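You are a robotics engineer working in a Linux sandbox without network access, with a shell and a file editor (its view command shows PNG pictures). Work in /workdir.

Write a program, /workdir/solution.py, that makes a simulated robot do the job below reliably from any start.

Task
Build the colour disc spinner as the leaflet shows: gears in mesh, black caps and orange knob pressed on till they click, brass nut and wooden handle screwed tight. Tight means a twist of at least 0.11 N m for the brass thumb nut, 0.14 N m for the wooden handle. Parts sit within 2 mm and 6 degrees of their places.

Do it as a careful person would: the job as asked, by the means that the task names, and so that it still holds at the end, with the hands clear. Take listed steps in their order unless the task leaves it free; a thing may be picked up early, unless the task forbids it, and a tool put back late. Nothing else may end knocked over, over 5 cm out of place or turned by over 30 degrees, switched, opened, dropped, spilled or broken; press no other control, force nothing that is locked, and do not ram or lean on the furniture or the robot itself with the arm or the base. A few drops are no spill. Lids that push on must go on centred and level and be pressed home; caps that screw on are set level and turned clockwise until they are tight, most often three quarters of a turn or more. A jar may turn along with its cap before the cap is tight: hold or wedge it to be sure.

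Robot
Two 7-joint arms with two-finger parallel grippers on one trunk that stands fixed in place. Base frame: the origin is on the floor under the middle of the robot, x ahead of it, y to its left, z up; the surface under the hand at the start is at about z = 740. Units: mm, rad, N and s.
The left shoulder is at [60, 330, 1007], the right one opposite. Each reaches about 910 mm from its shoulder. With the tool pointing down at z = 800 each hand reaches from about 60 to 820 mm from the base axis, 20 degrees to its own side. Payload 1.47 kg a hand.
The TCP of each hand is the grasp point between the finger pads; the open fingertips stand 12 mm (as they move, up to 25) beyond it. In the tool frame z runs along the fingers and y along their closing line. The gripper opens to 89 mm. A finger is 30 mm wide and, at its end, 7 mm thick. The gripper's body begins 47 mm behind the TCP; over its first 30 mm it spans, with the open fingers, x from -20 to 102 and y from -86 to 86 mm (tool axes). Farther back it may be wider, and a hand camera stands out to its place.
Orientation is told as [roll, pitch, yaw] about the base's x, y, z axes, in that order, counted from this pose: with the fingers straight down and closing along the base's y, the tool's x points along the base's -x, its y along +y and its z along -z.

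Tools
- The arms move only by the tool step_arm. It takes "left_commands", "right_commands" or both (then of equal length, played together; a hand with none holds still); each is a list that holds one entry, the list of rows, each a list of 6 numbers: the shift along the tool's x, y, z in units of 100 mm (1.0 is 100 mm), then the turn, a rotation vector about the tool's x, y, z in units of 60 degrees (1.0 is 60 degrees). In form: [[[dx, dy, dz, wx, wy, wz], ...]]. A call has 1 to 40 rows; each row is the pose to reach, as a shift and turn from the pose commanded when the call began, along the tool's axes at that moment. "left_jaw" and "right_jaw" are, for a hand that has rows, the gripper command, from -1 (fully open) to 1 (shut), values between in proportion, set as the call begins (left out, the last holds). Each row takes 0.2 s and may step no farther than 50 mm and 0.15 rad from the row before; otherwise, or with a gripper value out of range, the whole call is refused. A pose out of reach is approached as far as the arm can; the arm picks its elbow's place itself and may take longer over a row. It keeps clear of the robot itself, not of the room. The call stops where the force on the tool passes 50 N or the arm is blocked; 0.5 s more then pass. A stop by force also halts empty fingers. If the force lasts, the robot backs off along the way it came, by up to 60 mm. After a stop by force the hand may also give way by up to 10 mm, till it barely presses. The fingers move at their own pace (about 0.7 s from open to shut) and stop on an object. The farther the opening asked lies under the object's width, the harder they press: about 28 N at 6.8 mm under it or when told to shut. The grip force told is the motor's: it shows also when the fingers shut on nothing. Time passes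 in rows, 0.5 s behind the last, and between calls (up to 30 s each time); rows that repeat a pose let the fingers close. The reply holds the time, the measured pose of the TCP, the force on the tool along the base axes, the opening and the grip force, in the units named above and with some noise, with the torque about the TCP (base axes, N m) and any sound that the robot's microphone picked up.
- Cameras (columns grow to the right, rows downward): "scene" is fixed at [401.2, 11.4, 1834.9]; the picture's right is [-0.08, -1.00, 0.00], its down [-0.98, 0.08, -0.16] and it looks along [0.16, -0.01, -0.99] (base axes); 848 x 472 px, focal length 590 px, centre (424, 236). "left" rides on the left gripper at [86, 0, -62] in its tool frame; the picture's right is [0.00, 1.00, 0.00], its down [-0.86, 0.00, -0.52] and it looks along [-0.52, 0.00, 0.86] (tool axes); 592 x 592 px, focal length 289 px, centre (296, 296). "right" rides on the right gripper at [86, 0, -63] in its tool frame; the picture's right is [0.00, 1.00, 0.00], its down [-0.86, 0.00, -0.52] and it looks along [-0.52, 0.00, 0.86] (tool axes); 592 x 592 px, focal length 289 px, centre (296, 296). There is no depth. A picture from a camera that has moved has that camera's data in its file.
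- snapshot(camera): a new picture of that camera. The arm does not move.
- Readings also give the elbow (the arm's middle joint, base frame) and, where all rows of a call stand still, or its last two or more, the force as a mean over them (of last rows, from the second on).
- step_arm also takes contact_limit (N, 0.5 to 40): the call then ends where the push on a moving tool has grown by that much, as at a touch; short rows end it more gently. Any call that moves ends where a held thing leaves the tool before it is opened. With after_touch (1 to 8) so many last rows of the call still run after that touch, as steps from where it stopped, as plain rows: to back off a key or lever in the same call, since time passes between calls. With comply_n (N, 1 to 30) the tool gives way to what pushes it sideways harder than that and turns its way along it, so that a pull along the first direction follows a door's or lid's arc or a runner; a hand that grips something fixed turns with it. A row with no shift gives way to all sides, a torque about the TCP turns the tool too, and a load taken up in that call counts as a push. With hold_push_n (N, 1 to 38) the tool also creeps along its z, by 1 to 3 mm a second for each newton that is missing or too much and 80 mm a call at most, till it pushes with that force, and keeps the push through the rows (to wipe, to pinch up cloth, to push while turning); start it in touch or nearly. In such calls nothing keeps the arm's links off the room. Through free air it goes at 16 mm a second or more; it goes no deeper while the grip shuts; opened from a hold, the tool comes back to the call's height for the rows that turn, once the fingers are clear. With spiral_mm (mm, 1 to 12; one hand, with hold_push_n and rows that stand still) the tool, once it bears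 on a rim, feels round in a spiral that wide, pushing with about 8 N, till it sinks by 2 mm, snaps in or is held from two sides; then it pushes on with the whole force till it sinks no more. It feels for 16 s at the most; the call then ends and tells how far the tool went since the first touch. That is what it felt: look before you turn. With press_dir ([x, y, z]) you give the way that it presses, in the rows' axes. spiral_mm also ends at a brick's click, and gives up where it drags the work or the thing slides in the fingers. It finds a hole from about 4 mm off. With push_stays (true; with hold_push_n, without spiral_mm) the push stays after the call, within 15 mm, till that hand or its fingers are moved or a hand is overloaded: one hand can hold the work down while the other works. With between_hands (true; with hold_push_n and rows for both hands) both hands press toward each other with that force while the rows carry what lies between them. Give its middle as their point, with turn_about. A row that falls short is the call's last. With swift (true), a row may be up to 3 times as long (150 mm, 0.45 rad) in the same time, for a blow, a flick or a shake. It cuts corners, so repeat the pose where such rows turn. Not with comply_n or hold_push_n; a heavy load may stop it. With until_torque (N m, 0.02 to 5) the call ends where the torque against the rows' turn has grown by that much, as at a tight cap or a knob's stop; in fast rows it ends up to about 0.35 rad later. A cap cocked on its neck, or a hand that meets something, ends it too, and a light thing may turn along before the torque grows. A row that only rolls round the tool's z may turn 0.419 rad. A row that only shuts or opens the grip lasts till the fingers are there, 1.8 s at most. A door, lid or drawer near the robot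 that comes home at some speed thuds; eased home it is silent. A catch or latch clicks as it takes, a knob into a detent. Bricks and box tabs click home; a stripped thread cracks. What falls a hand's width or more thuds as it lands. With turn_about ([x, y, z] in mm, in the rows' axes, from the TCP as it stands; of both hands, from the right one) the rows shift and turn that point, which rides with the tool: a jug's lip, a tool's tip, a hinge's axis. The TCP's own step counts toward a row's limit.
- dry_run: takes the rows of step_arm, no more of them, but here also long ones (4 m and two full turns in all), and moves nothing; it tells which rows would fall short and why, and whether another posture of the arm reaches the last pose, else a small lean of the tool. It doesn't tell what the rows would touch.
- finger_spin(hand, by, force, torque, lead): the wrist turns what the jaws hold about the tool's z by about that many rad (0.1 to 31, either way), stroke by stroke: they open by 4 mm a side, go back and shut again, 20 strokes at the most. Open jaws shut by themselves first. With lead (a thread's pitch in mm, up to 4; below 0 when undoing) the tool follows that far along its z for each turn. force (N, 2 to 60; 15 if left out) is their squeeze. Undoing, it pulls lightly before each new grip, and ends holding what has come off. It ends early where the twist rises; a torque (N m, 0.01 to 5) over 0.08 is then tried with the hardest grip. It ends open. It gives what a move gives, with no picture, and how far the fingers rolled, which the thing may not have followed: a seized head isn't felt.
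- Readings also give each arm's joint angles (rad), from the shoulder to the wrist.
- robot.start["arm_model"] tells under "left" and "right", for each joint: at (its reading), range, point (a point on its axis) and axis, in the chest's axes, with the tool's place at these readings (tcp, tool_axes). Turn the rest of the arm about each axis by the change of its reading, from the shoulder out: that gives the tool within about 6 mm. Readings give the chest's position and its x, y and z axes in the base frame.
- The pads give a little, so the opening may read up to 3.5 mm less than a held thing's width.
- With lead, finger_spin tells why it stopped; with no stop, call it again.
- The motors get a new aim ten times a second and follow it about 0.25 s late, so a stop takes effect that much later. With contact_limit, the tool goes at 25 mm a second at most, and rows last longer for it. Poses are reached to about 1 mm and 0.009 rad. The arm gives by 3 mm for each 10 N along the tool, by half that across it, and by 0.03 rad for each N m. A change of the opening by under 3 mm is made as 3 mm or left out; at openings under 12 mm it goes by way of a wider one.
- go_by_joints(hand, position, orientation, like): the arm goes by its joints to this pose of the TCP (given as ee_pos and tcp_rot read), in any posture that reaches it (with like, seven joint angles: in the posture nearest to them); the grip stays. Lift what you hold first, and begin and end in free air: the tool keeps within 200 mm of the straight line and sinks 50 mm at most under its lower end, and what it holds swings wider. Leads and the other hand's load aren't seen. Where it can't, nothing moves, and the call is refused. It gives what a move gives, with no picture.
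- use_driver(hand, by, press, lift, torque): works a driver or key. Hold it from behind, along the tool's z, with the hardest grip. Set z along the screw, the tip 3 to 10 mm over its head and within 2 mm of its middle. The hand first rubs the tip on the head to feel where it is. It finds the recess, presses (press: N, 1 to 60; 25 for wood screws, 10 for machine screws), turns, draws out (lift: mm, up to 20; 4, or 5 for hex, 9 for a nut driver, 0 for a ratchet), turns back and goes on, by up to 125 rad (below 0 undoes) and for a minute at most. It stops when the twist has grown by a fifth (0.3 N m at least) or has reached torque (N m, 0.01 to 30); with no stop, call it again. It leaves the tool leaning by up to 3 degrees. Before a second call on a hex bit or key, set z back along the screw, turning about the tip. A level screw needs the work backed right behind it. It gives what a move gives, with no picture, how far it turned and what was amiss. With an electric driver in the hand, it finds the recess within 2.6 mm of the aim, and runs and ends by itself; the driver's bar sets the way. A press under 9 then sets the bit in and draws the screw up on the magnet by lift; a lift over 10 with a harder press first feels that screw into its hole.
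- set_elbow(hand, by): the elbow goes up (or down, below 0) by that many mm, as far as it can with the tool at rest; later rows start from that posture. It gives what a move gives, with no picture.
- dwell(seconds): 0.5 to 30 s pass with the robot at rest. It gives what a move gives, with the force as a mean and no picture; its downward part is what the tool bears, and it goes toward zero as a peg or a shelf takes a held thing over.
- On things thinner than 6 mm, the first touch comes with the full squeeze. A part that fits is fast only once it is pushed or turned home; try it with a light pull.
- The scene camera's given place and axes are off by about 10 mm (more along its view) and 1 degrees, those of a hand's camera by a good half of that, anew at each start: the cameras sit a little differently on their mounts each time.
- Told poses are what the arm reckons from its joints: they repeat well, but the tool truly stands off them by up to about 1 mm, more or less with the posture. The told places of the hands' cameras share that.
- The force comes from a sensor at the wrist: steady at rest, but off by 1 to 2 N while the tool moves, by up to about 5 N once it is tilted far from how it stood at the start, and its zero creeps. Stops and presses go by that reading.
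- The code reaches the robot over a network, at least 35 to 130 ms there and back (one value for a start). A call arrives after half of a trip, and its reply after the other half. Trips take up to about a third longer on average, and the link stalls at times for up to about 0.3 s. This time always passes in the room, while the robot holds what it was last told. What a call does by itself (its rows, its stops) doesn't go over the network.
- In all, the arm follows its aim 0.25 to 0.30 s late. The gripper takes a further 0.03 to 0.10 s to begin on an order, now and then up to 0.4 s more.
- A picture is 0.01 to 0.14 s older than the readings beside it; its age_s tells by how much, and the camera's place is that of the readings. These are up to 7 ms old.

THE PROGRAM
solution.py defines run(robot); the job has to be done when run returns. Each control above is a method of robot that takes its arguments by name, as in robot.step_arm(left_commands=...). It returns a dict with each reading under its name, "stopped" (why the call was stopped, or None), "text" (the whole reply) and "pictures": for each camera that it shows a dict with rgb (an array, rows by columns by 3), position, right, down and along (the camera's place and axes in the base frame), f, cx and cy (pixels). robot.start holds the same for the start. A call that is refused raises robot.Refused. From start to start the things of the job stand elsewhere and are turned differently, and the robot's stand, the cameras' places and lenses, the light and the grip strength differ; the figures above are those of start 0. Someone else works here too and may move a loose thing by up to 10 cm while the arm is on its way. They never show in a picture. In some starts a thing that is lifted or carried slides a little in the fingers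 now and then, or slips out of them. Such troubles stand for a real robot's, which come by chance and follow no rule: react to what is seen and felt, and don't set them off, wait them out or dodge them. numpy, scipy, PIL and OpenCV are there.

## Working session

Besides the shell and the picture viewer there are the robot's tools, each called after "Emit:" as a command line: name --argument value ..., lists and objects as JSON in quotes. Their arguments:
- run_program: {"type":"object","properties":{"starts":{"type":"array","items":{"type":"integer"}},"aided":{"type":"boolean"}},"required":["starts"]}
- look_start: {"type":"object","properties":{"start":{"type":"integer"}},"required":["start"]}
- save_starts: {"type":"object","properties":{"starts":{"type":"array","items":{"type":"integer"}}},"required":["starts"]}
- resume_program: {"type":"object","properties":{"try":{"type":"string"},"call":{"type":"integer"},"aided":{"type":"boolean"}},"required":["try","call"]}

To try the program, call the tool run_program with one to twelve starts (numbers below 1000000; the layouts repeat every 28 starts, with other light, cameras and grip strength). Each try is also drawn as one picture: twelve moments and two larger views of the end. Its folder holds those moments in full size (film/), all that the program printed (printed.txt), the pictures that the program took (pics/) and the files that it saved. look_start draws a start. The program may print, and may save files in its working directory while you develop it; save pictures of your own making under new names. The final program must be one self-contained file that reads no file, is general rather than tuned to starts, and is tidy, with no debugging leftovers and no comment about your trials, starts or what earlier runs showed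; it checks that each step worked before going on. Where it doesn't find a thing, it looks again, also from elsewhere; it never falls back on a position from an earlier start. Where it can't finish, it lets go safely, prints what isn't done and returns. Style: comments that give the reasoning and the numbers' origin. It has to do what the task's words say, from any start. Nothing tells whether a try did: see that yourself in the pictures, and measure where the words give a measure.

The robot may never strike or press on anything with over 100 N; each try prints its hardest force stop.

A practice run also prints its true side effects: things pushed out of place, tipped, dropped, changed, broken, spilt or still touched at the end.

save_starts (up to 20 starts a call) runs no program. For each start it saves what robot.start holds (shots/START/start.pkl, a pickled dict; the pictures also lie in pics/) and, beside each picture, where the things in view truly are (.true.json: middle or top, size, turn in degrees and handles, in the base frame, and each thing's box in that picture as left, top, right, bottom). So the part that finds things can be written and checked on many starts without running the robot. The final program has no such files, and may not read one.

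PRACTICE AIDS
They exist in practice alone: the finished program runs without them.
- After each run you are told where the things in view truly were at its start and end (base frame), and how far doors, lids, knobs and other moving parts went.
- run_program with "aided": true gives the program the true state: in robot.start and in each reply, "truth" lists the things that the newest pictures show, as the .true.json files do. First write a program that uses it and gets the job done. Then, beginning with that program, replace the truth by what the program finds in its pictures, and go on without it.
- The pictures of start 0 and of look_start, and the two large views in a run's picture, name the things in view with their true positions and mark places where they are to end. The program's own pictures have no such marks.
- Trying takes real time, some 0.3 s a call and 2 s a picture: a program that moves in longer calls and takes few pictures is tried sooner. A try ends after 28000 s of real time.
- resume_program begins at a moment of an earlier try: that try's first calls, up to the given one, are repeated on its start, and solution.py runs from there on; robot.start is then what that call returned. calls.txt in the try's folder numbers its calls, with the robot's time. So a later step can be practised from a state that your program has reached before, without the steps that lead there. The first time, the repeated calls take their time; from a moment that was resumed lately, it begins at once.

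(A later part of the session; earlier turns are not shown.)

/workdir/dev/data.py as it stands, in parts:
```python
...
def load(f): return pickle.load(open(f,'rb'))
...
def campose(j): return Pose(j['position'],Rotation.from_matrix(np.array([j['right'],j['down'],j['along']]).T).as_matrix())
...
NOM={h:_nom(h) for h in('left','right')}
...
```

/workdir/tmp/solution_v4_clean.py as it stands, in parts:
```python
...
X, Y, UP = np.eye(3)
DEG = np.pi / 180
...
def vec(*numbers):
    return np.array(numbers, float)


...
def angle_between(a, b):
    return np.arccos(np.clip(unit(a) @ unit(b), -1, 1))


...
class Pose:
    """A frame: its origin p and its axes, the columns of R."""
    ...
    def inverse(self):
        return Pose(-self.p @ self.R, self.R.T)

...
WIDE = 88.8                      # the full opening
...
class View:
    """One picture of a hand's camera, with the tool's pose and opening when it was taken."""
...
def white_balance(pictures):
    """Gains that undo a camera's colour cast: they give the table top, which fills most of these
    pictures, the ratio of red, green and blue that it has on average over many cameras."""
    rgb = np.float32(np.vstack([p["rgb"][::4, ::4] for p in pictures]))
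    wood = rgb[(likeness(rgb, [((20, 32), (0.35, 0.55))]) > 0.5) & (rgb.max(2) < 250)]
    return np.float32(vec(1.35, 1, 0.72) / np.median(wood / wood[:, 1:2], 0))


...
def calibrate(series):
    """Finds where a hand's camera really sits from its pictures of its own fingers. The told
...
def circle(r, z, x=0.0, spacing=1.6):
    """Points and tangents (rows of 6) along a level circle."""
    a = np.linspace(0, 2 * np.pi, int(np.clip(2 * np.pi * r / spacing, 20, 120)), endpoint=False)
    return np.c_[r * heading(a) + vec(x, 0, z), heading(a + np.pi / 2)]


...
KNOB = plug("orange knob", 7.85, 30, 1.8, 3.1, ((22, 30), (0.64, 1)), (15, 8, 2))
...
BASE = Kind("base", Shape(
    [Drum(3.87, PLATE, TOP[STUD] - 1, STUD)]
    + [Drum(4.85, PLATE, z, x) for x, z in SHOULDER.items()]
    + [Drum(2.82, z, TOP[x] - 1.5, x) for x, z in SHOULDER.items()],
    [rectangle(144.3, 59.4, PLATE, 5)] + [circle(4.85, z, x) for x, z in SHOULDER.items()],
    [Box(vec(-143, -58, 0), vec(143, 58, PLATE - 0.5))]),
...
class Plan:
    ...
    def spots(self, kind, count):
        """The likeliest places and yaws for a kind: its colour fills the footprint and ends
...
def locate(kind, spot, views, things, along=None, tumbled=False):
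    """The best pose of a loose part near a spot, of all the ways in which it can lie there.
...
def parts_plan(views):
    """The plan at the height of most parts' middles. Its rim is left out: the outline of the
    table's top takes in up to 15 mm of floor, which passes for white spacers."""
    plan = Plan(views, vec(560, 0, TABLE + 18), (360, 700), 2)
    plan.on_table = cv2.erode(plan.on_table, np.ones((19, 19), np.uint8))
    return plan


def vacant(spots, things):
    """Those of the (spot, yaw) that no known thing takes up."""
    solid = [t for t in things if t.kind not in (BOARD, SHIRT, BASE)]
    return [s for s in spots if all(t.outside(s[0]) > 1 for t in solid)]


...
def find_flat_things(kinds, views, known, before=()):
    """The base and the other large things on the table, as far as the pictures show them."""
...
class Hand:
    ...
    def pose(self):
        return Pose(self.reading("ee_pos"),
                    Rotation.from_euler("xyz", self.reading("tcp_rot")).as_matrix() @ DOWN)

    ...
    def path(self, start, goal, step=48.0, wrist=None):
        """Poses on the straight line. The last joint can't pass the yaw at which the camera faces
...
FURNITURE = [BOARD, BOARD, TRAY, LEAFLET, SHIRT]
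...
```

```bash
cd /workdir; cat > tmp/m2.py <<'EOF'
import sys,json,glob,numpy as np,cv2
def sheet(run,items,out,half=110):
    ims=[]
    for n,spot in items:
        f=glob.glob(f'runs/{run}/pics/{n:03d}_*t.json')[0]
        d=json.load(open(f)); 
        p=np.array(d['position']); v=np.array(spot)-p
        z=v@np.array(d['along']); 
        u=int(d['cx']+d['f']*(v@np.array(d['right']))/z); w=int(d['cy']+d['f']*(v@np.array(d['down']))/z)
        im=cv2.imread(f[:-5]+'.png'); cv2.circle(im,(u,w),45,(255,0,255),1)
        im=cv2.copyMakeBorder(im,300,300,300,300,0)[w+300-half:w+300+half,u+300-half:u+300+half]
        im=cv2.resize(im,(400,400)); cv2.putText(im,str(n),(10,30),0,1,(0,0,255),2); ims.append(im)
    while len(ims)%4: ims.append(0*ims[0])
    cv2.imwrite(out,np.vstack([np.hstack(ims[i:i+4]) for i in range(0,len(ims),4)]))
if __name__=='__main__':
    S=(558,620,748); K=(777,-468,748)
    sheet('035_start226',[(n,S) for n in (400,403,406,413,416,424,439)]+[(n,K) for n in (386,388,458,468,471)],'tmp/a.png')
EOF
python3 tmp/m2.py; python3 - <<'EOF'
import json,glob,numpy as np
for f in sorted(glob.glob('/workdir/runs/035_start226/pics/*.json')):
    d=json.load(open(f)); n=f.split('/')[-1][:-5]
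    if not 335<int(n[:3])<386: continue
    p=np.array(d['position']); a=np.array(d['along'])
    print(n,p.round(),'looks at',(p+a*(750-p[2])/a[2]).round()[:2])
EOF
```

```text
336_left [545. 166. 995.] looks at [508. 179.]
339_left [594.  15. 995.] looks at [559.  36.]
341_left [406. 235. 995.] looks at [367. 235.]
345_right [ 547. -476.  996.] looks at [ 506. -474.]
347_right [ 705. -456.  996.] looks at [ 666. -455.]
349_right [ 706. -185.  996.] looks at [ 667. -191.]
351_right [ 544. -166.  996.] looks at [ 507. -179.]
353_right [594. -16. 995.] looks at [559. -37.]
355_right [ 407. -235.  997.] looks at [ 367. -236.]
357_right [ 838. -480.  938.] looks at [ 784. -469.]
360_right [ 703. -361.  841.] looks at [ 757. -439.]
369_left [591. 564. 995.] looks at [551. 565.]
371_left [562. 364. 996.] looks at [522. 364.]
373_left [721. 344. 996.] looks at [681. 344.]
375_left [720.  75. 995.] looks at [681.  82.]
377_left [559.  56. 995.] looks at [522.  69.]
379_left [609. -95. 994.] looks at [574. -74.]
381_left [422. 125. 995.] looks at [383. 125.]
```

View /workdir/tmp/a.png

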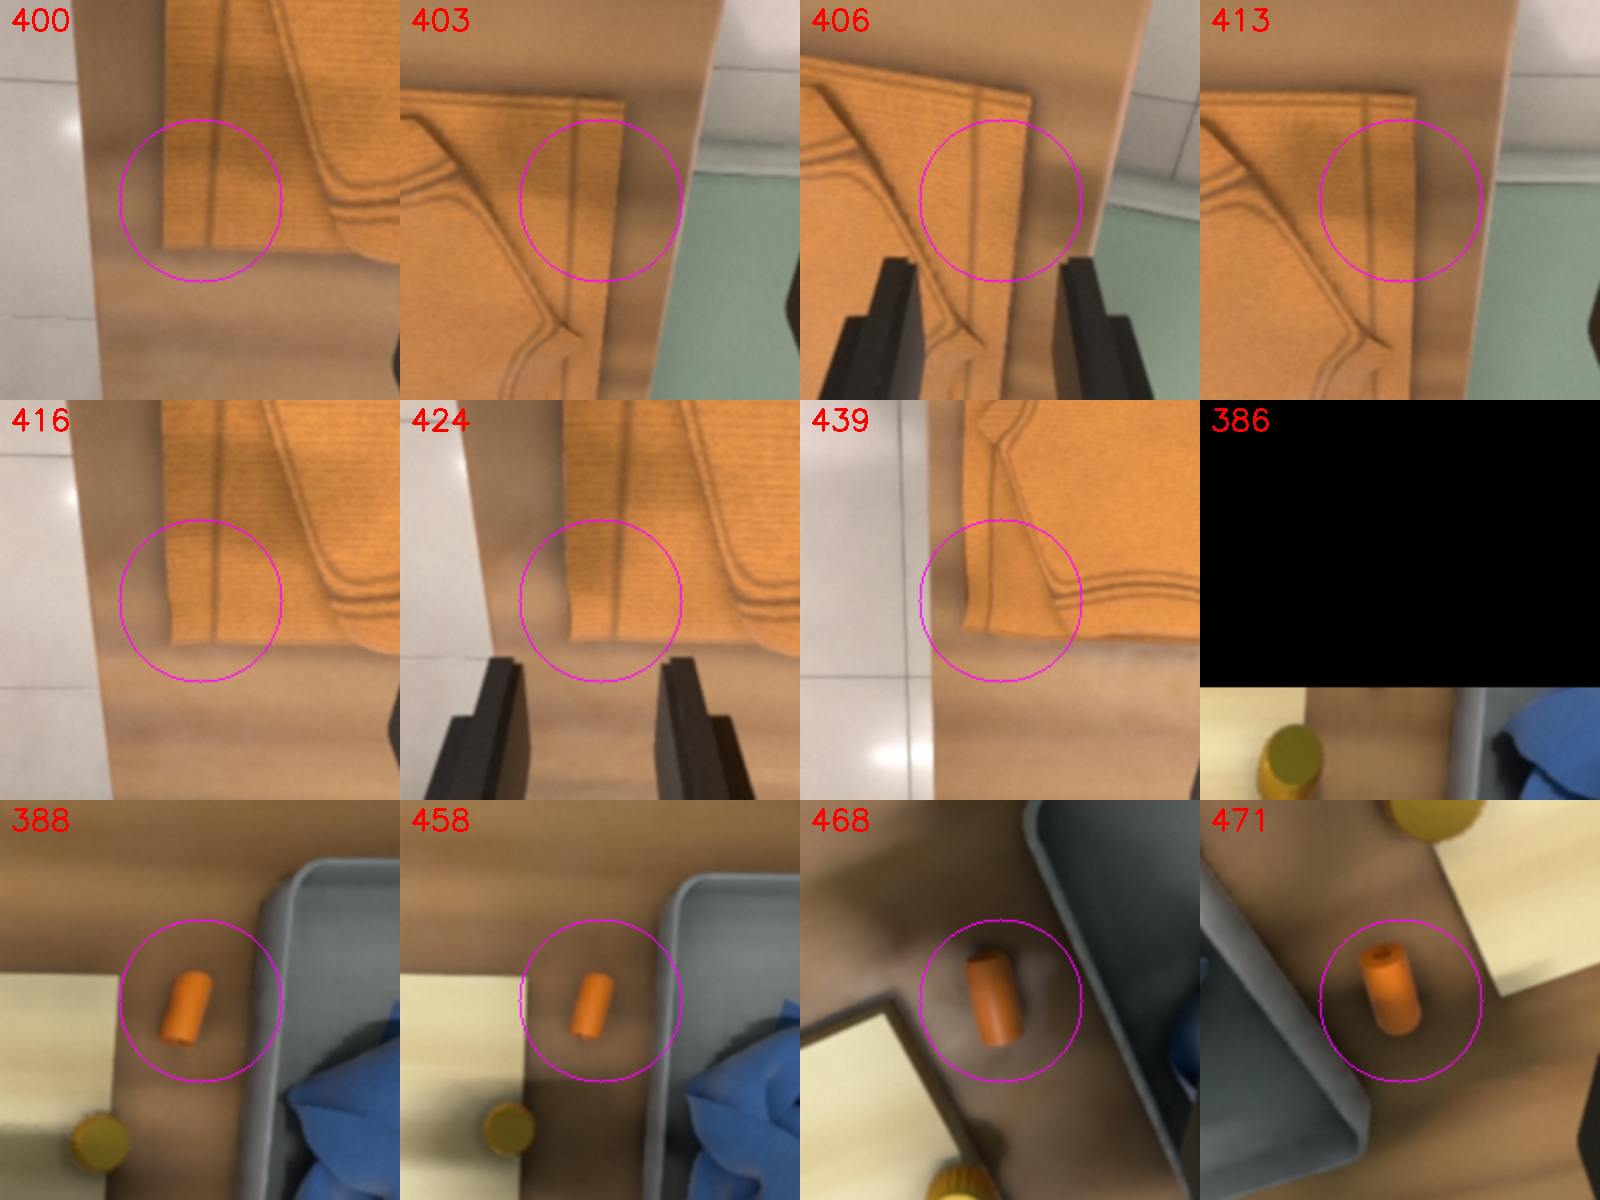

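```bash
cd /workdir; sed -n 1,175p src/20_camera.py; cat dev/data.py
```

```text
# ---------------------------------------------------------------------------------------------
# The gripper's shape and the hand cameras
# ---------------------------------------------------------------------------------------------

WIDE = 88.8                      # the full opening
DOWN = np.diag([-1.0, 1.0, -1.0])  # tool axes at roll = pitch = yaw = 0
LOOK = 31.05 * DEG               # the camera's line of sight leans this far toward the fingers
MOUNT = Pose([86, 0, -62.5], np.array([[0, -np.cos(LOOK), -np.sin(LOOK)], [1, 0, 0],
                                       [0, -np.sin(LOOK), np.cos(LOOK)]]))


def pad_end(gap):
    """How far the pads reach beyond the TCP. Each finger swings on 55 mm links, which gives the
    stated 12 mm (open) to 25 mm (nearly shut); the metal stands 0.8 mm beyond the pad."""
    return -30.67 + np.sqrt(55 ** 2 - (gap / 2 - 8.8) ** 2)


class Box:
    def __init__(self, low, high):
        self.low, self.high = np.minimum(low, high), np.maximum(low, high)

    def hides(self, eye, points):
        ray = points - eye + 1e-9
        a, b = (self.low - eye) / ray, (self.high - eye) / ray
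        return np.maximum(np.minimum(a, b).max(-1), 0) < np.minimum(np.maximum(a, b).min(-1), 1)

    def distance(self, points):
        """Distance to the box, below 0 inside it."""
        d = np.maximum(self.low - points, points - self.high)
        return norm(np.maximum(d, 0)) + np.minimum(d.max(-1), 0)


class Drum:
    """An upright cylinder of radius r from z0 to z1, with its axis at (x, 0)."""

    def __init__(self, r, z0, z1, x=0.0):
        self.r, self.z0, self.z1, self.x = r, z0, z1, x

    def hides(self, eye, points, skin=0.15):
        ray, e = points - eye + 1e-9, eye[:2] - (self.x, 0)
        a, b = (ray[:, :2] ** 2).sum(1), ray[:, :2] @ e
        root = np.sqrt(np.maximum(b * b - a * (e @ e - (self.r - skin) ** 2), 0))
        s, t = (self.z0 + skin - eye[2]) / ray[:, 2], (self.z1 - skin - eye[2]) / ray[:, 2]
        enter = np.maximum(np.maximum((-b - root) / a, np.minimum(s, t)), 0)
        return enter < np.minimum(np.minimum((-b + root) / a, np.maximum(s, t)), 1)

    def distance(self, points):
        d = np.stack([np.hypot(points[..., 0] - self.x, points[..., 1]) - self.r,
                      np.maximum(self.z0 - points[..., 2], points[..., 2] - self.z1)], -1)
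        return norm(np.maximum(d, 0)) + np.minimum(d.max(-1), 0)


def gripper_boxes(gap):
    """The gripper in its own frame, as measured in the other hand's pictures. One stack of
    boxes: the finger, the rib on its back, its joint and its links for each side, then the body."""
    end, y = pad_end(gap) + 0.8, gap / 2
    side = np.array([[(-16, y, end), (16, y + 7.5, end - 36)],
                     [(-9, y + 7, end - 7), (9, y + 14, end - 36)],
                     [(-18, y, end - 36), (18, y + 26, end - 56)],
                     [(-18, min(y, 10), end - 50), (18, min(y + 50, 86), -47)]])
    corners = np.r_[side, side * (1, -1, 1), [[(-38, -50, -47), (38, 50, -160)]]]
    return Box(corners[:, 0], corners[:, 1])


class View:
    """One picture of a hand's camera, with the tool's pose and opening when it was taken."""

    def __init__(self, picture, tool, gap, mount, gains=1.0):
        self.rgb = cv2.GaussianBlur(np.asarray(picture["rgb"], np.float32), (0, 0), 0.7)
        burnt = np.clip((self.rgb.min(2, keepdims=True) - 225) / 25, 0, 1)  # white has no cast
        self.rgb *= gains + (1 - gains) * burnt
        self.f, self.centre = picture["f"], vec(picture["cx"], picture["cy"]) - 0.5
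        self.tool, self.gap, self.camera = tool, gap, tool @ mount
        self.gripper, self.last_tint = gripper_boxes(gap), (None, None)

    def project(self, points):
        c = self.camera.local(points)
        return c[..., :2] / np.maximum(c[..., 2:], 1.0) * self.f + self.centre

    def rays(self, pixels):
        d = (np.asarray(pixels, float) - self.centre) / self.f
        return np.concatenate([d, np.ones_like(d[..., :1])], -1) @ self.camera.R.T

    def sample(self, pixels, image=None):
        image = self.rgb if image is None else image
        spots = np.asarray(pixels, np.float32).reshape(-1, 2)
        count = len(spots)
        spots = np.resize(spots, (count // 512 + 1, 512, 2))    # remap wants them as a picture
        out = cv2.remap(image, spots, None, cv2.INTER_LINEAR, borderMode=cv2.BORDER_REPLICATE)
        return out.reshape((-1,) + image.shape[2:])[:count].reshape(pixels.shape[:-1]
                                                                    + image.shape[2:])

    def sees(self, points, margin=0.8):
        """Which points are in the picture and not behind the gripper."""
        ok = (np.abs(self.project(points) - self.centre) < self.centre - 4).all(-1)
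        eye, local = self.tool.local(self.camera.p), self.tool.local(points)
        boxes = Box(self.gripper.low - margin, self.gripper.high + margin)
        return ok & ~boxes.hides(eye, local[:, None]).any(1)

    def across(self, points, tangents):
        """The pixels of edge points, the edges' normals in the picture, and how many pixels the
        points go along these normals per mm of shift in the room."""
        pixels = self.project(points)
        along = self.project(points + 0.01 * tangents) - pixels
        normals = unit(along[:, ::-1] * (1, -1))
        c = self.camera.local(points)
        slope = np.c_[normals, -(normals * c[:, :2]).sum(1) / c[:, 2]] * self.f / c[:, 2:]
        return pixels, normals, slope @ self.camera.R.T

    def find_edges(self, pixels, normals, reach, brighter=False):
        """Looks along the normals for the colour step nearest to each pixel, up to reach pixels
        off. Gives its offset and its steepness (grey levels a pixel; 0 where there is none).
        With brighter, only steps from dark to bright count."""
        s = np.arange(-np.ceil(reach) - 1.5, np.ceil(reach) + 1.6, 0.5)
        line = self.sample(pixels[:, None] + normals[:, None] * s[:, None])
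        step, s = line[:, 2:] - line[:, :-2], s[1:-1]
        slope = np.maximum(step.mean(-1), 0) if brighter else norm(step) / np.sqrt(3)
        middle = slope[:, 2:-2]
        peak = (middle >= slope[:, 1:-3]) & (middle >= slope[:, 3:-1])
        worth = peak * np.sqrt(middle) * np.exp(-0.5 * (s[2:-2] / reach) ** 2)
        rows, k = np.arange(len(pixels)), worth.argmax(1) + 2
        top = slope[rows, k]
        around = np.maximum(slope[rows[:, None], k[:, None] + np.arange(-2, 3)]
                            - 0.6 * top[:, None], 1e-6)
        offset = s[k] + around @ np.arange(-1, 1.1, 0.5) / around.sum(1)
        return offset, top * (worth.max(1) > 0)

    @cached_property
    def open_pixels(self):
        """1 for the pixels that show the room, 0 for those that show the gripper."""
        size = len(self.rgb)
        pixels = np.stack(np.meshgrid(*[np.arange(1.5, size, 4)] * 2), -1).reshape(-1, 2)
        seen = self.sees(self.camera.p + 300 * self.rays(pixels), 1.5).reshape(size // 4, -1)
        return cv2.resize(seen.astype(np.float32), (size, size))

    @cached_property
    def edge_maps(self):
        return np.int8(np.rint(100 * edge_maps(self.rgb)))          # in per cent, to save memory

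    def indices(self, points, shifts):
        """The numbers of the pixels that show these points, one row for each shift of them."""
        c, s = np.float32(self.camera.local(points)).T, np.float32(shifts @ self.camera.R).T
        scale, size = np.float32(self.f) / np.maximum(c[2] + s[2, :, None], 1), len(self.rgb)
        u, v = (np.clip((c[i] + s[i, :, None]) * scale + np.float32(self.centre[i] + 0.5),
                        0, size - 1).astype(np.int32) for i in (0, 1))
        return v * size + u

    def edge_support(self, points, tangents, shifts):
        """For each shift of these edge points, the sum of the edge maps under them."""
        normals = self.across(points, tangents)[1]
        channel = np.rint(np.arctan2(normals[:, 1], normals[:, 0]) * 8 / np.pi).astype(int) % 8
        return self.edge_maps.take(self.indices(points, shifts) * 8 + channel).sum(1) / 100

    def tint(self, colours):
        if self.last_tint[0] is not colours:
            self.last_tint = colours, likeness(self.rgb, colours)
        return self.last_tint[1]


def clearness(slope):
    """0 for the steepness of a picture's grain (under 1.5 grey levels a pixel), 1 for an edge."""
    return np.clip((slope - 1.5) / 5, 0, 1)


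def edge_maps(image):
    """For each pixel and each of 8 directions: whether an edge with that normal runs within
    about 1.5 pixels. Clutter, which has edges of all directions, counts for little."""
    gx, gy = (cv2.Sobel(image, cv2.CV_32F, *d, scale=1 / 8).reshape(*image.shape[:2], -1)
              for d in ((1, 0), (0, 1)))
    a, b = (gx * gx - gy * gy).mean(2), 2 * (gx * gy).mean(2)
    power, square = np.hypot(a, b) + 1e-6, np.ones((3, 3), np.uint8)
    ridge = clearness(np.sqrt(power)) * (power > 0.6 * cv2.dilate(power, square))
    maps = np.empty((*ridge.shape, 8), np.float32)
import sys,os,pickle,glob,json,time
os.environ['OPENBLAS_NUM_THREADS']='1'
sys.path.insert(0,'/workdir/dev')
from full import *
np.set_printoptions(precision=2,suppress=True,linewidth=200)
def rundir(k): return glob.glob(f'/workdir/runs/00[678]_start{k}')[0]
def load(f): return pickle.load(open(f,'rb'))
def mk(p,mount,gains=1.0): 
    v=View(p,Pose(p['p'],p['R']),p['gap'],mount,gains); v.raw=p['rgb']; v.hand=p['hand']; v.truth=p.get('truth'); return v
_M='/workdir/tmp/mounts.pkl'
MOUNTS=load(_M) if os.path.exists(_M) else {}
def survey_pics(k,h): return [load(f'{rundir(k)}/s_{h}_{i}.pkl') for i in range(6)]
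def survey(k):
    out=[]
    for h in('left','right'):
        ps=survey_pics(k,h)[1:];g=white_balance(ps);out+=[mk(p,MOUNTS[k,h],g) for p in ps]
    return out
def truth0(k): return json.load(open(f'/workdir/shots/{k}/pics/000_scene.true.json'))['things']
def montage(ims,cols,out='/workdir/tmp/s.png'):
    h=max(m.shape[0] for m in ims);w=max(m.shape[1] for m in ims)
    W=np.zeros(((len(ims)+cols-1)//cols*h,cols*w,3),'u1')
    for i,m in enumerate(ims): W[i//cols*h:i//cols*h+m.shape[0],i%cols*w:i%cols*w+m.shape[1]]=m
    cv2.imwrite(out,W[:,:,::-1])
def crop(v,p,half,size,text=None,pts=None,gamma=1):
    u=v.project(np.array(p,float)); s=size/(2*half)
    A=np.array([[-s,0,size/2+s*u[0]],[0,-s,size/2+s*u[1]]])
    m=cv2.warpAffine(np.asarray(v.raw,'u1'),A,(size,size),flags=cv2.INTER_CUBIC)
    if gamma!=1: m=(255*(m/255.)**gamma).astype('u1')
    if pts is not None:
        for P,col in pts:
            for q in v.project(P)@A[:,:2].T+A[:,2]: cv2.circle(m,(int(round(q[0]*4)),int(round(q[1]*4))),3,col,-1,cv2.LINE_AA,2)
    if text: cv2.putText(m,text,(1,10),0,.38,(0,255,255),1)
    return m
def campose(j): return Pose(j['position'],Rotation.from_matrix(np.array([j['right'],j['down'],j['along']]).T).as_matrix())
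def _nom(h):
    ps=survey_pics(0,h); M=[Pose(p['p'],p['R']).inverse()@campose(p) for p in ps]
    return Pose(np.mean([m.p for m in M],0),Rotation.from_matrix([m.R for m in M]).mean().as_matrix())
NOM={h:_nom(h) for h in('left','right')}
def frompng(f,mount,gap):
    j=json.load(open(f[:-4]+'.json'));h='left' if 'left' in f else 'right';j['rgb']=cv2.imread(f)[:,:,::-1].copy()
    v=View(j,campose(j)@NOM[h].inverse(),gap,mount);v.raw=j['rgb'];v.hand=h;return v
def lastrun(k=None): return sorted(glob.glob('/workdir/runs/*_start'+('*' if k is None else str(k))))[-1]
KINDS={'white':WHITE,'grey':GREY,'cap':CAP,'knob':KNOB,'nut':NUT,'handle':HANDLE,'yellow':YELLOW,'red':RED,'green':GREEN,'rainbow':DISC,'base':BASE}
def kindof(name):
    if 'board' in name: return None
    for k,K in KINDS.items():
        if k in name.split(): return K
def truths(k):
    """truth per thing, last seen in survey"""
    return truth0(k)
TRUTH=load('/workdir/tmp/truths.pkl')
def tr(k,name): return [t for t in TRUTH[k] if name in t['name']]
def kindof(name):
    if 'board' in name: return BOARD
    if 'tray' in name: return TRAY
    if 'shirt' in name: return SHIRT
    if 'leaflet' in name: return LEAFLET
    for k,K in KINDS.items():
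        if k in name.split(): return K
def tks(k,K): return [t for t in TRUTH[k] if kindof(t['name']) is K]
def pmap(f,ks):
    from multiprocessing import Pool
    cv2.setNumThreads(1)
    with Pool(2) as p:
        for s in p.imap(f,ks): 
            if s: print(s,flush=True)
ALLK={K.name:K for K in(*KINDS.values(),BOARD,TRAY,SHIRT,LEAFLET)}
def furn(k): return [Thing(ALLK[n],Pose(p,R)) for n,p,R in load(f'/workdir/tmp/furn{k}.pkl')]
def err(k,t):
    q=min(tks(k,t.kind),key=lambda q:norm(t.middle-q['centre']))
    tl=t.pose.tilt/DEG;e=tl-q['tilt']
    if t.kind in(WHITE,GREY): e=min(tl,180-tl)-min(q['tilt'],180-q['tilt'])
    return norm(t.middle-q['centre']),e,q
def things(f): return [Thing(ALLK[n],Pose(p,R)) for n,p,R in load(f)]
def overlay(t,V,half,size,n=3,text=''):
    c=t.middle;vs=sorted([v for v in V if v.sees(c[None],-5)[0]],key=lambda v:norm(v.camera.p-c))[:n]
    return [crop(v,c,half,size,text,[(t.kind.shape.edges(t.pose,v)[0],(255,0,255))]) for v in (vs*n)[:n]]
class FakeLink:
    readings={f'{h}_{k}':v for h,s in(('left',1),('right',-1)) for k,v in dict(ee_pos=[330,450*s,1000],tcp_rot=[0,0,2.6*s],finger_gap=88.8).items()}
    readings.update({'left_joint angles':[0]*7,'right_joint angles':[0]*7})
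FL,FR=Hand(FakeLink,'left'),Hand(FakeLink,'right')
def vload(run,n):
    d=load(f'/workdir/runs/{run}/v{n:03d}.pkl'); d['rgb']=cv2.imdecode(d['png'],1); return d
def vw(run,n,mount=None):
    d=vload(run,n); v=View(d,Pose(d['p'],d['R']),d['gap'],mount or Pose(*d['mount']),d['gains']); v.raw=d['rgb']; v.d=d; v.truth=d['truth']; v.hand=d['hand']; v.ctx=d['ctx']
    v.things=[]
    for n_,p,R,m,pr in d['things']:
        t=Thing(ALLK[n_],Pose(p,R),1,pr); t.mounted=m; v.things.append(t)
    v.held=d['held'] and (ALLK[d['held'][0]],Pose(*d['held'][1:]))
    return v
def nviews(run): return len(glob.glob(f'/workdir/runs/{run}/v*.pkl'))
def runs(prefix): return sorted((os.path.basename(r) for r in glob.glob(f'/workdir/runs/{prefix}_start*')),key=lambda r:(r[:3],int(r.split('start')[1])))
def full(v,ts=None):
    m=v.raw.copy()
    for sh,P in ts if ts is not None else [(t.kind.shape,t.pose) for t in v.things]+([(v.held[0].shape,v.tool@v.held[1])] if v.held else []):
        if (v.camera.local(P.p))[2]<20: continue
        for q in v.project(sh.edges(P,v)[0]): cv2.circle(m,(int(round(q[0])),int(round(q[1]))),0,(255,0,255),-1)
    return m
```

```bash
cd /workdir; sed -n 175,270p src/20_camera.py; cat > tmp/cl.py <<'EOF'
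"""views from a clean run's pics folder"""
from data import *
def pics(run):
    out=[]
    for f in sorted(glob.glob(f'/workdir/runs/{run}/pics/*t.json')):
        n=int(os.path.basename(f)[:3]); h='left' if 'left' in f else 'right'
        if n==0: continue
        j=json.load(open(f)); out.append((n,h,campose(j)@NOM[h].inverse(),j,f[:-5]+'.png'))
    return out
def shot(p,gap=WIDE):
    n,h,T,j,f=p; d=dict(j); d['rgb']=cv2.imread(f)[:,:,::-1].copy(); return d,T,gap
class Run:
    def __init__(s,run):
        s.run=run; s.P=pics(run); s.cal={}
        f=f'/workdir/tmp/cal_{run}.pkl'
        if os.path.exists(f): s.cal={h:(Pose(p,R),g) for h,(p,R,g) in load(f).items()}; return
        for h,k in(('left',7),('right',6)):
            ps=[p for p in s.P if p[1]==h]; shots=[shot(p) for p in ps[:k]]
            s.cal[h]=calibrate([shots,[shot(p,24) for p in ps[k:k+2]]]),white_balance([q[0] for q in shots])
        pickle.dump({h:(m.p,m.R,g) for h,(m,g) in s.cal.items()},open(f,'wb'))
    def view(s,n,gap=WIDE):
        p=next(p for p in s.P if p[0]==n); d,T,g=shot(p,gap); v=View(d,T,g,*s.cal[p[1]]); v.raw=d['rgb']; v.n=n; return v
    def between(s,a,b): return [s.view(p[0]) for p in s.P if a<=p[0]<=b]
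    def surveys(s):
        """picture numbers of each survey"""
        hi=[p for p in s.P if 895<p[2].p[2]<935 and abs(angle_between(p[2].axis,-UP)-22*DEG)<2*DEG]
        out=[]
        for p in hi:
            if not out or (p[1]=='left' and out[-1][-1][1]=='right'): out.append([])
            out[-1].append(p)
        return [[p[0] for p in g] for g in out if len(g)>9]
EOF
cat > tmp/k1.py <<'EOF'
from data import *
sys.path.insert(0,'tmp')
from cl import Run
r=Run('035_start226'); print(r.surveys())
for ns in r.surveys():
    V=[r.view(n) for n in ns]
    W=find_flat_things([BASE],V,[]); W+=find_flat_things(FURNITURE,V,W)
    print(ns[0],[(t.kind.name,t.pose.p.round()[:2],round(t.score,2)) for t in W])
    sp=vacant(parts_plan(V).spots(KNOB,60),W)[:10]
    for s,_ in sp[:6]+[(vec(777,-468,758),0)]:
        t=locate(KNOB,s,V,W); print('   ',s[:2],t.middle,f'{t.score:.2f}',t.propped)
EOF
dev/mk.sh; cp tmp/solution_v4_clean.py solution.py; dev/py tmp/k1.py; cat dev/py
```

```text
    maps = np.empty((*ridge.shape, 8), np.float32)
    for k, (cos, sin, _) in enumerate(np.float32(heading(np.arange(8) * np.pi / 4))):
        aligned = ridge * np.maximum((a * cos + b * sin) / power, 0) ** 2
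        maps[..., k] = cv2.GaussianBlur(cv2.dilate(aligned, square), (0, 0), 0.8)
    maps -= 0.7 * maps.mean(-1, keepdims=True)
    return maps


def likeness(rgb, colours):
    """1 for pixels within one of these colour ranges, falling to 0 beyond them. A range is one of
    hue (degrees) and saturation or, with None for the hue, one of greys, by their brightness
    relative to the picture's median."""
    hue, saturation, value = cv2.split(cv2.cvtColor(np.float32(rgb), cv2.COLOR_RGB2HSV))

    def within(x, bounds, fade):
        return np.clip(1 - np.maximum(bounds[0] - x, x - bounds[1]) / fade, 0, 1)

    def match(hues, span):
        if hues is None:
            return within(saturation, (0, 0.1), 0.35) * within(value / np.median(value), span, 0.3)
        middle = sum(hues) / 2
        return within(wrap(hue - middle, 360) + middle, hues, 6) * within(saturation, span, 0.2)

    return np.float32(np.max([match(*colour) for colour in colours], 0))


def white_balance(pictures):
    """Gains that undo a camera's colour cast: they give the table top, which fills most of these
    pictures, the ratio of red, green and blue that it has on average over many cameras."""
    rgb = np.float32(np.vstack([p["rgb"][::4, ::4] for p in pictures]))
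    wood = rgb[(likeness(rgb, [((20, 32), (0.35, 0.55))]) > 0.5) & (rgb.max(2) < 250)]
    return np.float32(vec(1.35, 1, 0.72) / np.median(wood / wood[:, 1:2], 0))


def finger_edges(gap):
    """Straight edges of the dark fingers that stand against the room in the hand's own picture,
    in the tool frame: points, tangents and the directions away from the finger."""
    end, y = pad_end(gap), gap / 2
    lines = [((-14.92, y, end - 30), (-14.92, y, end - 7), (-1, -1, 0), 24),    # pad, far side
             ((-8, y, end - 0.05), (8, y, end - 0.05), (0, -1, 1), 16),         # pad, end
             ((14, y + 3, end + 0.51), (14, y + 5.3, end + 0.51), (1, 0, 1), 6),   # metal, end
             ((16, y + 6.61, end - 13), (16, y + 6.61, end - 6), (1, 1, 0), 10)]   # metal, outside
    if gap < 50:                 # the camera then looks at the finger's outer face instead
        lines.pop()
    rows = [np.r_[np.add(a, np.subtract(b, a) * t), unit(np.subtract(b, a)), out]
            for a, b, out, count in lines for t in np.linspace(0, 1, count)]
    both = np.r_[rows, rows * np.tile([1, -1, 1], 3)]
    return both[:, :3], both[:, 3:6], both[:, 6:]


def calibrate(series):
    """Finds where a hand's camera really sits from its pictures of its own fingers. The told
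    mount can be off by over 10 mm. Errors that remain vanish at the fingertips, where it counts.
    series: lists of (picture, tool, opening), each of one opening; its pictures are averaged to
    even out the room."""
    views = []
    for shots in series:
        pictures, _, gaps = zip(*shots)
        picture = dict(pictures[0], rgb=np.mean([p["rgb"] for p in pictures], 0))
        views.append(View(picture, Pose([0, 0, 0]), np.mean(gaps), MOUNT))

    def outward(view):
        points, tangents, out = finger_edges(view.gap)
        pixels, normals, slope = view.across(points, tangents)
        sign = np.sign((slope * out).sum(1))[:, None]
        return points, pixels, normals * sign, slope * sign

    best = np.zeros(3)
    for span, step in ((24, 1.5), (1.5, 0.5)):        # coarse to fine over the camera's place
        shifts = best + grid([span] * 3, step)
        score = np.zeros(len(shifts))
        for view in views:
            points, _, normals, _ = outward(view)
            grey = cv2.GaussianBlur(np.log(view.rgb.mean(2) + 20), (0, 0), step)
            for point, normal in zip(points[::3], normals[::3] * step * 1.3):
                pixels = view.project(point - shifts)
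                rise = view.sample(pixels + normal, grey) - view.sample(pixels - normal, grey)
                score += np.minimum(rise, 0.5)
        best = shifts[np.argmax(score)]
    # Unknowns: shift, turn, and how far blur makes the bright side creep over an edge (pixels).
    mount, x = MOUNT.shifted(best), np.zeros(7)
    stiffness = np.diag(1 / vec(10, 10, 10, 0.006, 0.006, 0.006, 0.2) ** 2)
    for reach in (3, 2, 2, 1.5, 1.5):
        H, g = stiffness.copy(), -stiffness @ x
        for view in views:
            view.camera = mount
            points, pixels, normals, slope = outward(view)
            offset, strength = view.find_edges(pixels, normals, reach, brighter=True)
            offset -= x[6]
            J = np.c_[-slope, -np.cross(points - mount.p, slope), np.ones(len(points))]
            w = (strength > 3) / (0.4 ** 2 + (offset / reach * 1.5) ** 2)
            H, g = H + J.T @ (J * w[:, None]), g + J.T @ (w * offset)
        d = np.linalg.solve(H, g)
        mount, x = mount.shifted(d[:3]).turned(d[3:6]), x + d
    return mount
[[9, 11, 14, 16, 18, 21, 23, 35, 37, 39, 42, 44, 46], [328, 330, 332, 334, 336, 339, 341, 345, 347, 349, 351, 353, 355], [369, 371, 373, 375, 377, 379, 381, 386, 388, 390, 392, 394, 396], [439, 441, 443, 445, 447, 449, 451, 455, 458, 460, 462, 464, 466], [481, 483, 485, 487, 489, 491, 493, 497, 499, 501, 503, 505, 507]]
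9 [('base', array([670., -46.]), np.float64(0.6)), ('board', array([681., 238.]), np.float64(0.65)), ('board', array([ 678., -337.]), np.float64(0.68)), ('tray', array([ 683., -585.]), np.float64(0.7)), ('leaflet', array([ 829., -121.]), np.float64(0.62)), ('shirt', array([696., 504.]), np.float64(0.38))]
    [ 774. -464.] [ 775.46 -467.14  747.83] 0.48 False
    [ 704. -330.] [ 699.8  -330.84  763.47] 0.29 False
    [ 718. -336.] [ 700.01 -331.23  763.77] 0.30 False
    [838. 612.] [839.06 619.44 747.83] 0.34 False
    [546. 612.] [538.24 614.2  747.78] 0.27 False
    [ 648. -432.] [ 646.81 -430.19  763.6 ] 0.18 False
    [ 777. -468.] [ 775.39 -467.22  747.83] 0.48 False
328 [('base', array([401.,  -0.]), np.float64(0.46)), ('board', array([681., 238.]), np.float64(0.7)), ('board', array([ 679., -317.]), np.float64(0.75)), ('tray', array([ 683., -585.]), np.float64(0.71)), ('leaflet', array([ 829., -121.]), np.float64(0.74)), ('shirt', array([695., 505.]), np.float64(0.43))]
    [ 774. -466.] [ 775.66 -466.74  747.82] 0.54 False
    [ 704. -310.] [ 701.63 -311.23  763.72] 0.29 False
    [838. 614.] [838.07 620.37 747.85] 0.29 False
    [808. 616.] [798.18 620.18 747.85] 0.27 False
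    [778. 614.] [761.87 619.95 747.85] 0.27 False
    [546. 614.] [545.27 622.15 749.76] 0.35 True
    [ 777. -468.] [ 775.65 -466.7   747.82] 0.53 False
369 [('base', array([402.,   0.]), np.float64(0.45)), ('board', array([681., 238.]), np.float64(0.79)), ('board', array([ 679., -317.]), np.float64(0.6)), ('leaflet', array([ 829., -122.]), np.float64(0.73)), ('shirt', array([695., 511.]), np.float64(0.43))]
    [ 708. -320.] [ 701.85 -311.12  763.89] 0.31 False
    [ 774. -462.] [ 775.4  -466.97  747.84] 0.39 False
    [ 720. -316.] [ 701.85 -311.12  763.89] 0.31 False
    [548. 618.] [547.64 618.8  756.07] 0.41 True
    [592. 620.] [591.58 618.56 757.83] 0.36 False
    [706. 620.] [689.53 619.32 755.76] 0.32 True
    [ 777. -468.] [ 775.39 -466.95  747.84] 0.39 False
439 [('base', array([402.,  -0.]), np.float64(0.48)), ('board', array([681., 238.]), np.float64(0.76)), ('board', array([ 680., -317.]), np.float64(0.7)), ('tray', array([ 684., -601.]), np.float64(0.74)), ('leaflet', array([ 829., -121.]), np.float64(0.6)), ('shirt', array([695., 509.]), np.float64(0.3))]
    [ 704. -310.] [ 701.11 -311.65  763.7 ] 0.27 False
    [ 774. -464.] [ 775.49 -467.02  747.82] 0.44 False
    [ 718. -314.] [ 704.69 -308.74  763.76] 0.27 False
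    [840. 612.] [841.74 619.91 747.85] 0.30 False
    [552. 620.] [543.81 606.71 757.78] 0.26 False
    [620. 620.] [629.6  626.18 747.56] 0.18 False
    [ 777. -468.] [ 775.42 -467.01  747.83] 0.44 False
481 [('base', array([401.,  -1.]), np.float64(0.48)), ('board', array([681., 238.]), np.float64(0.76)), ('board', array([ 679., -316.]), np.float64(0.72)), ('tray', array([ 684., -623.]), np.float64(0.72)), ('leaflet', array([ 829., -121.]), np.float64(0.76)), ('shirt', array([694., 510.]), np.float64(0.34))]
    [ 774. -466.] [ 775.3  -466.98  747.83] 0.51 False
    [ 704. -310.] [ 701.65 -311.09  763.77] 0.29 False
    [ 714. -320.] [ 701.65 -311.09  763.77] 0.29 False
    [838. 614.] [838.8  620.44 747.84] 0.30 False
    [550. 622.] [542.67 620.75 747.84] 0.28 False
    [810. 616.] [795.69 621.62 747.84] 0.27 False
    [ 777. -468.] [ 775.29 -466.92  747.83] 0.51 False
#!/bin/bash
cd /workdir; bash dev/build.sh; OPENBLAS_NUM_THREADS=1 PYTHONPATH=/workdir/dev:$PYTHONPATH timeout ${T:-500} python "$@"
```

```bash
cd /workdir; cat > tmp/m3.py <<'EOF'
import sys,json,glob,numpy as np,cv2
run,a,b=sys.argv[1],int(sys.argv[2]),int(sys.argv[3]); ims=[]
for f in sorted(glob.glob(f'runs/{run}/pics/*t.png')):
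    n=int(f.split('/')[-1][:3])
    if a<=n<=b:
        im=cv2.resize(cv2.imread(f)[100:500,96:496],(320,320)); cv2.putText(im,str(n),(10,30),0,1,(0,0,255),2); ims.append(im)
print(len(ims)); ims=ims[:20]
while len(ims)%5: ims.append(0*ims[0])
cv2.imwrite('tmp/a.png',np.vstack([np.hstack(ims[i:i+5]) for i in range(0,len(ims),5)]))
EOF
python3 tmp/m3.py 035_start218 66 175
```

```text
17
```

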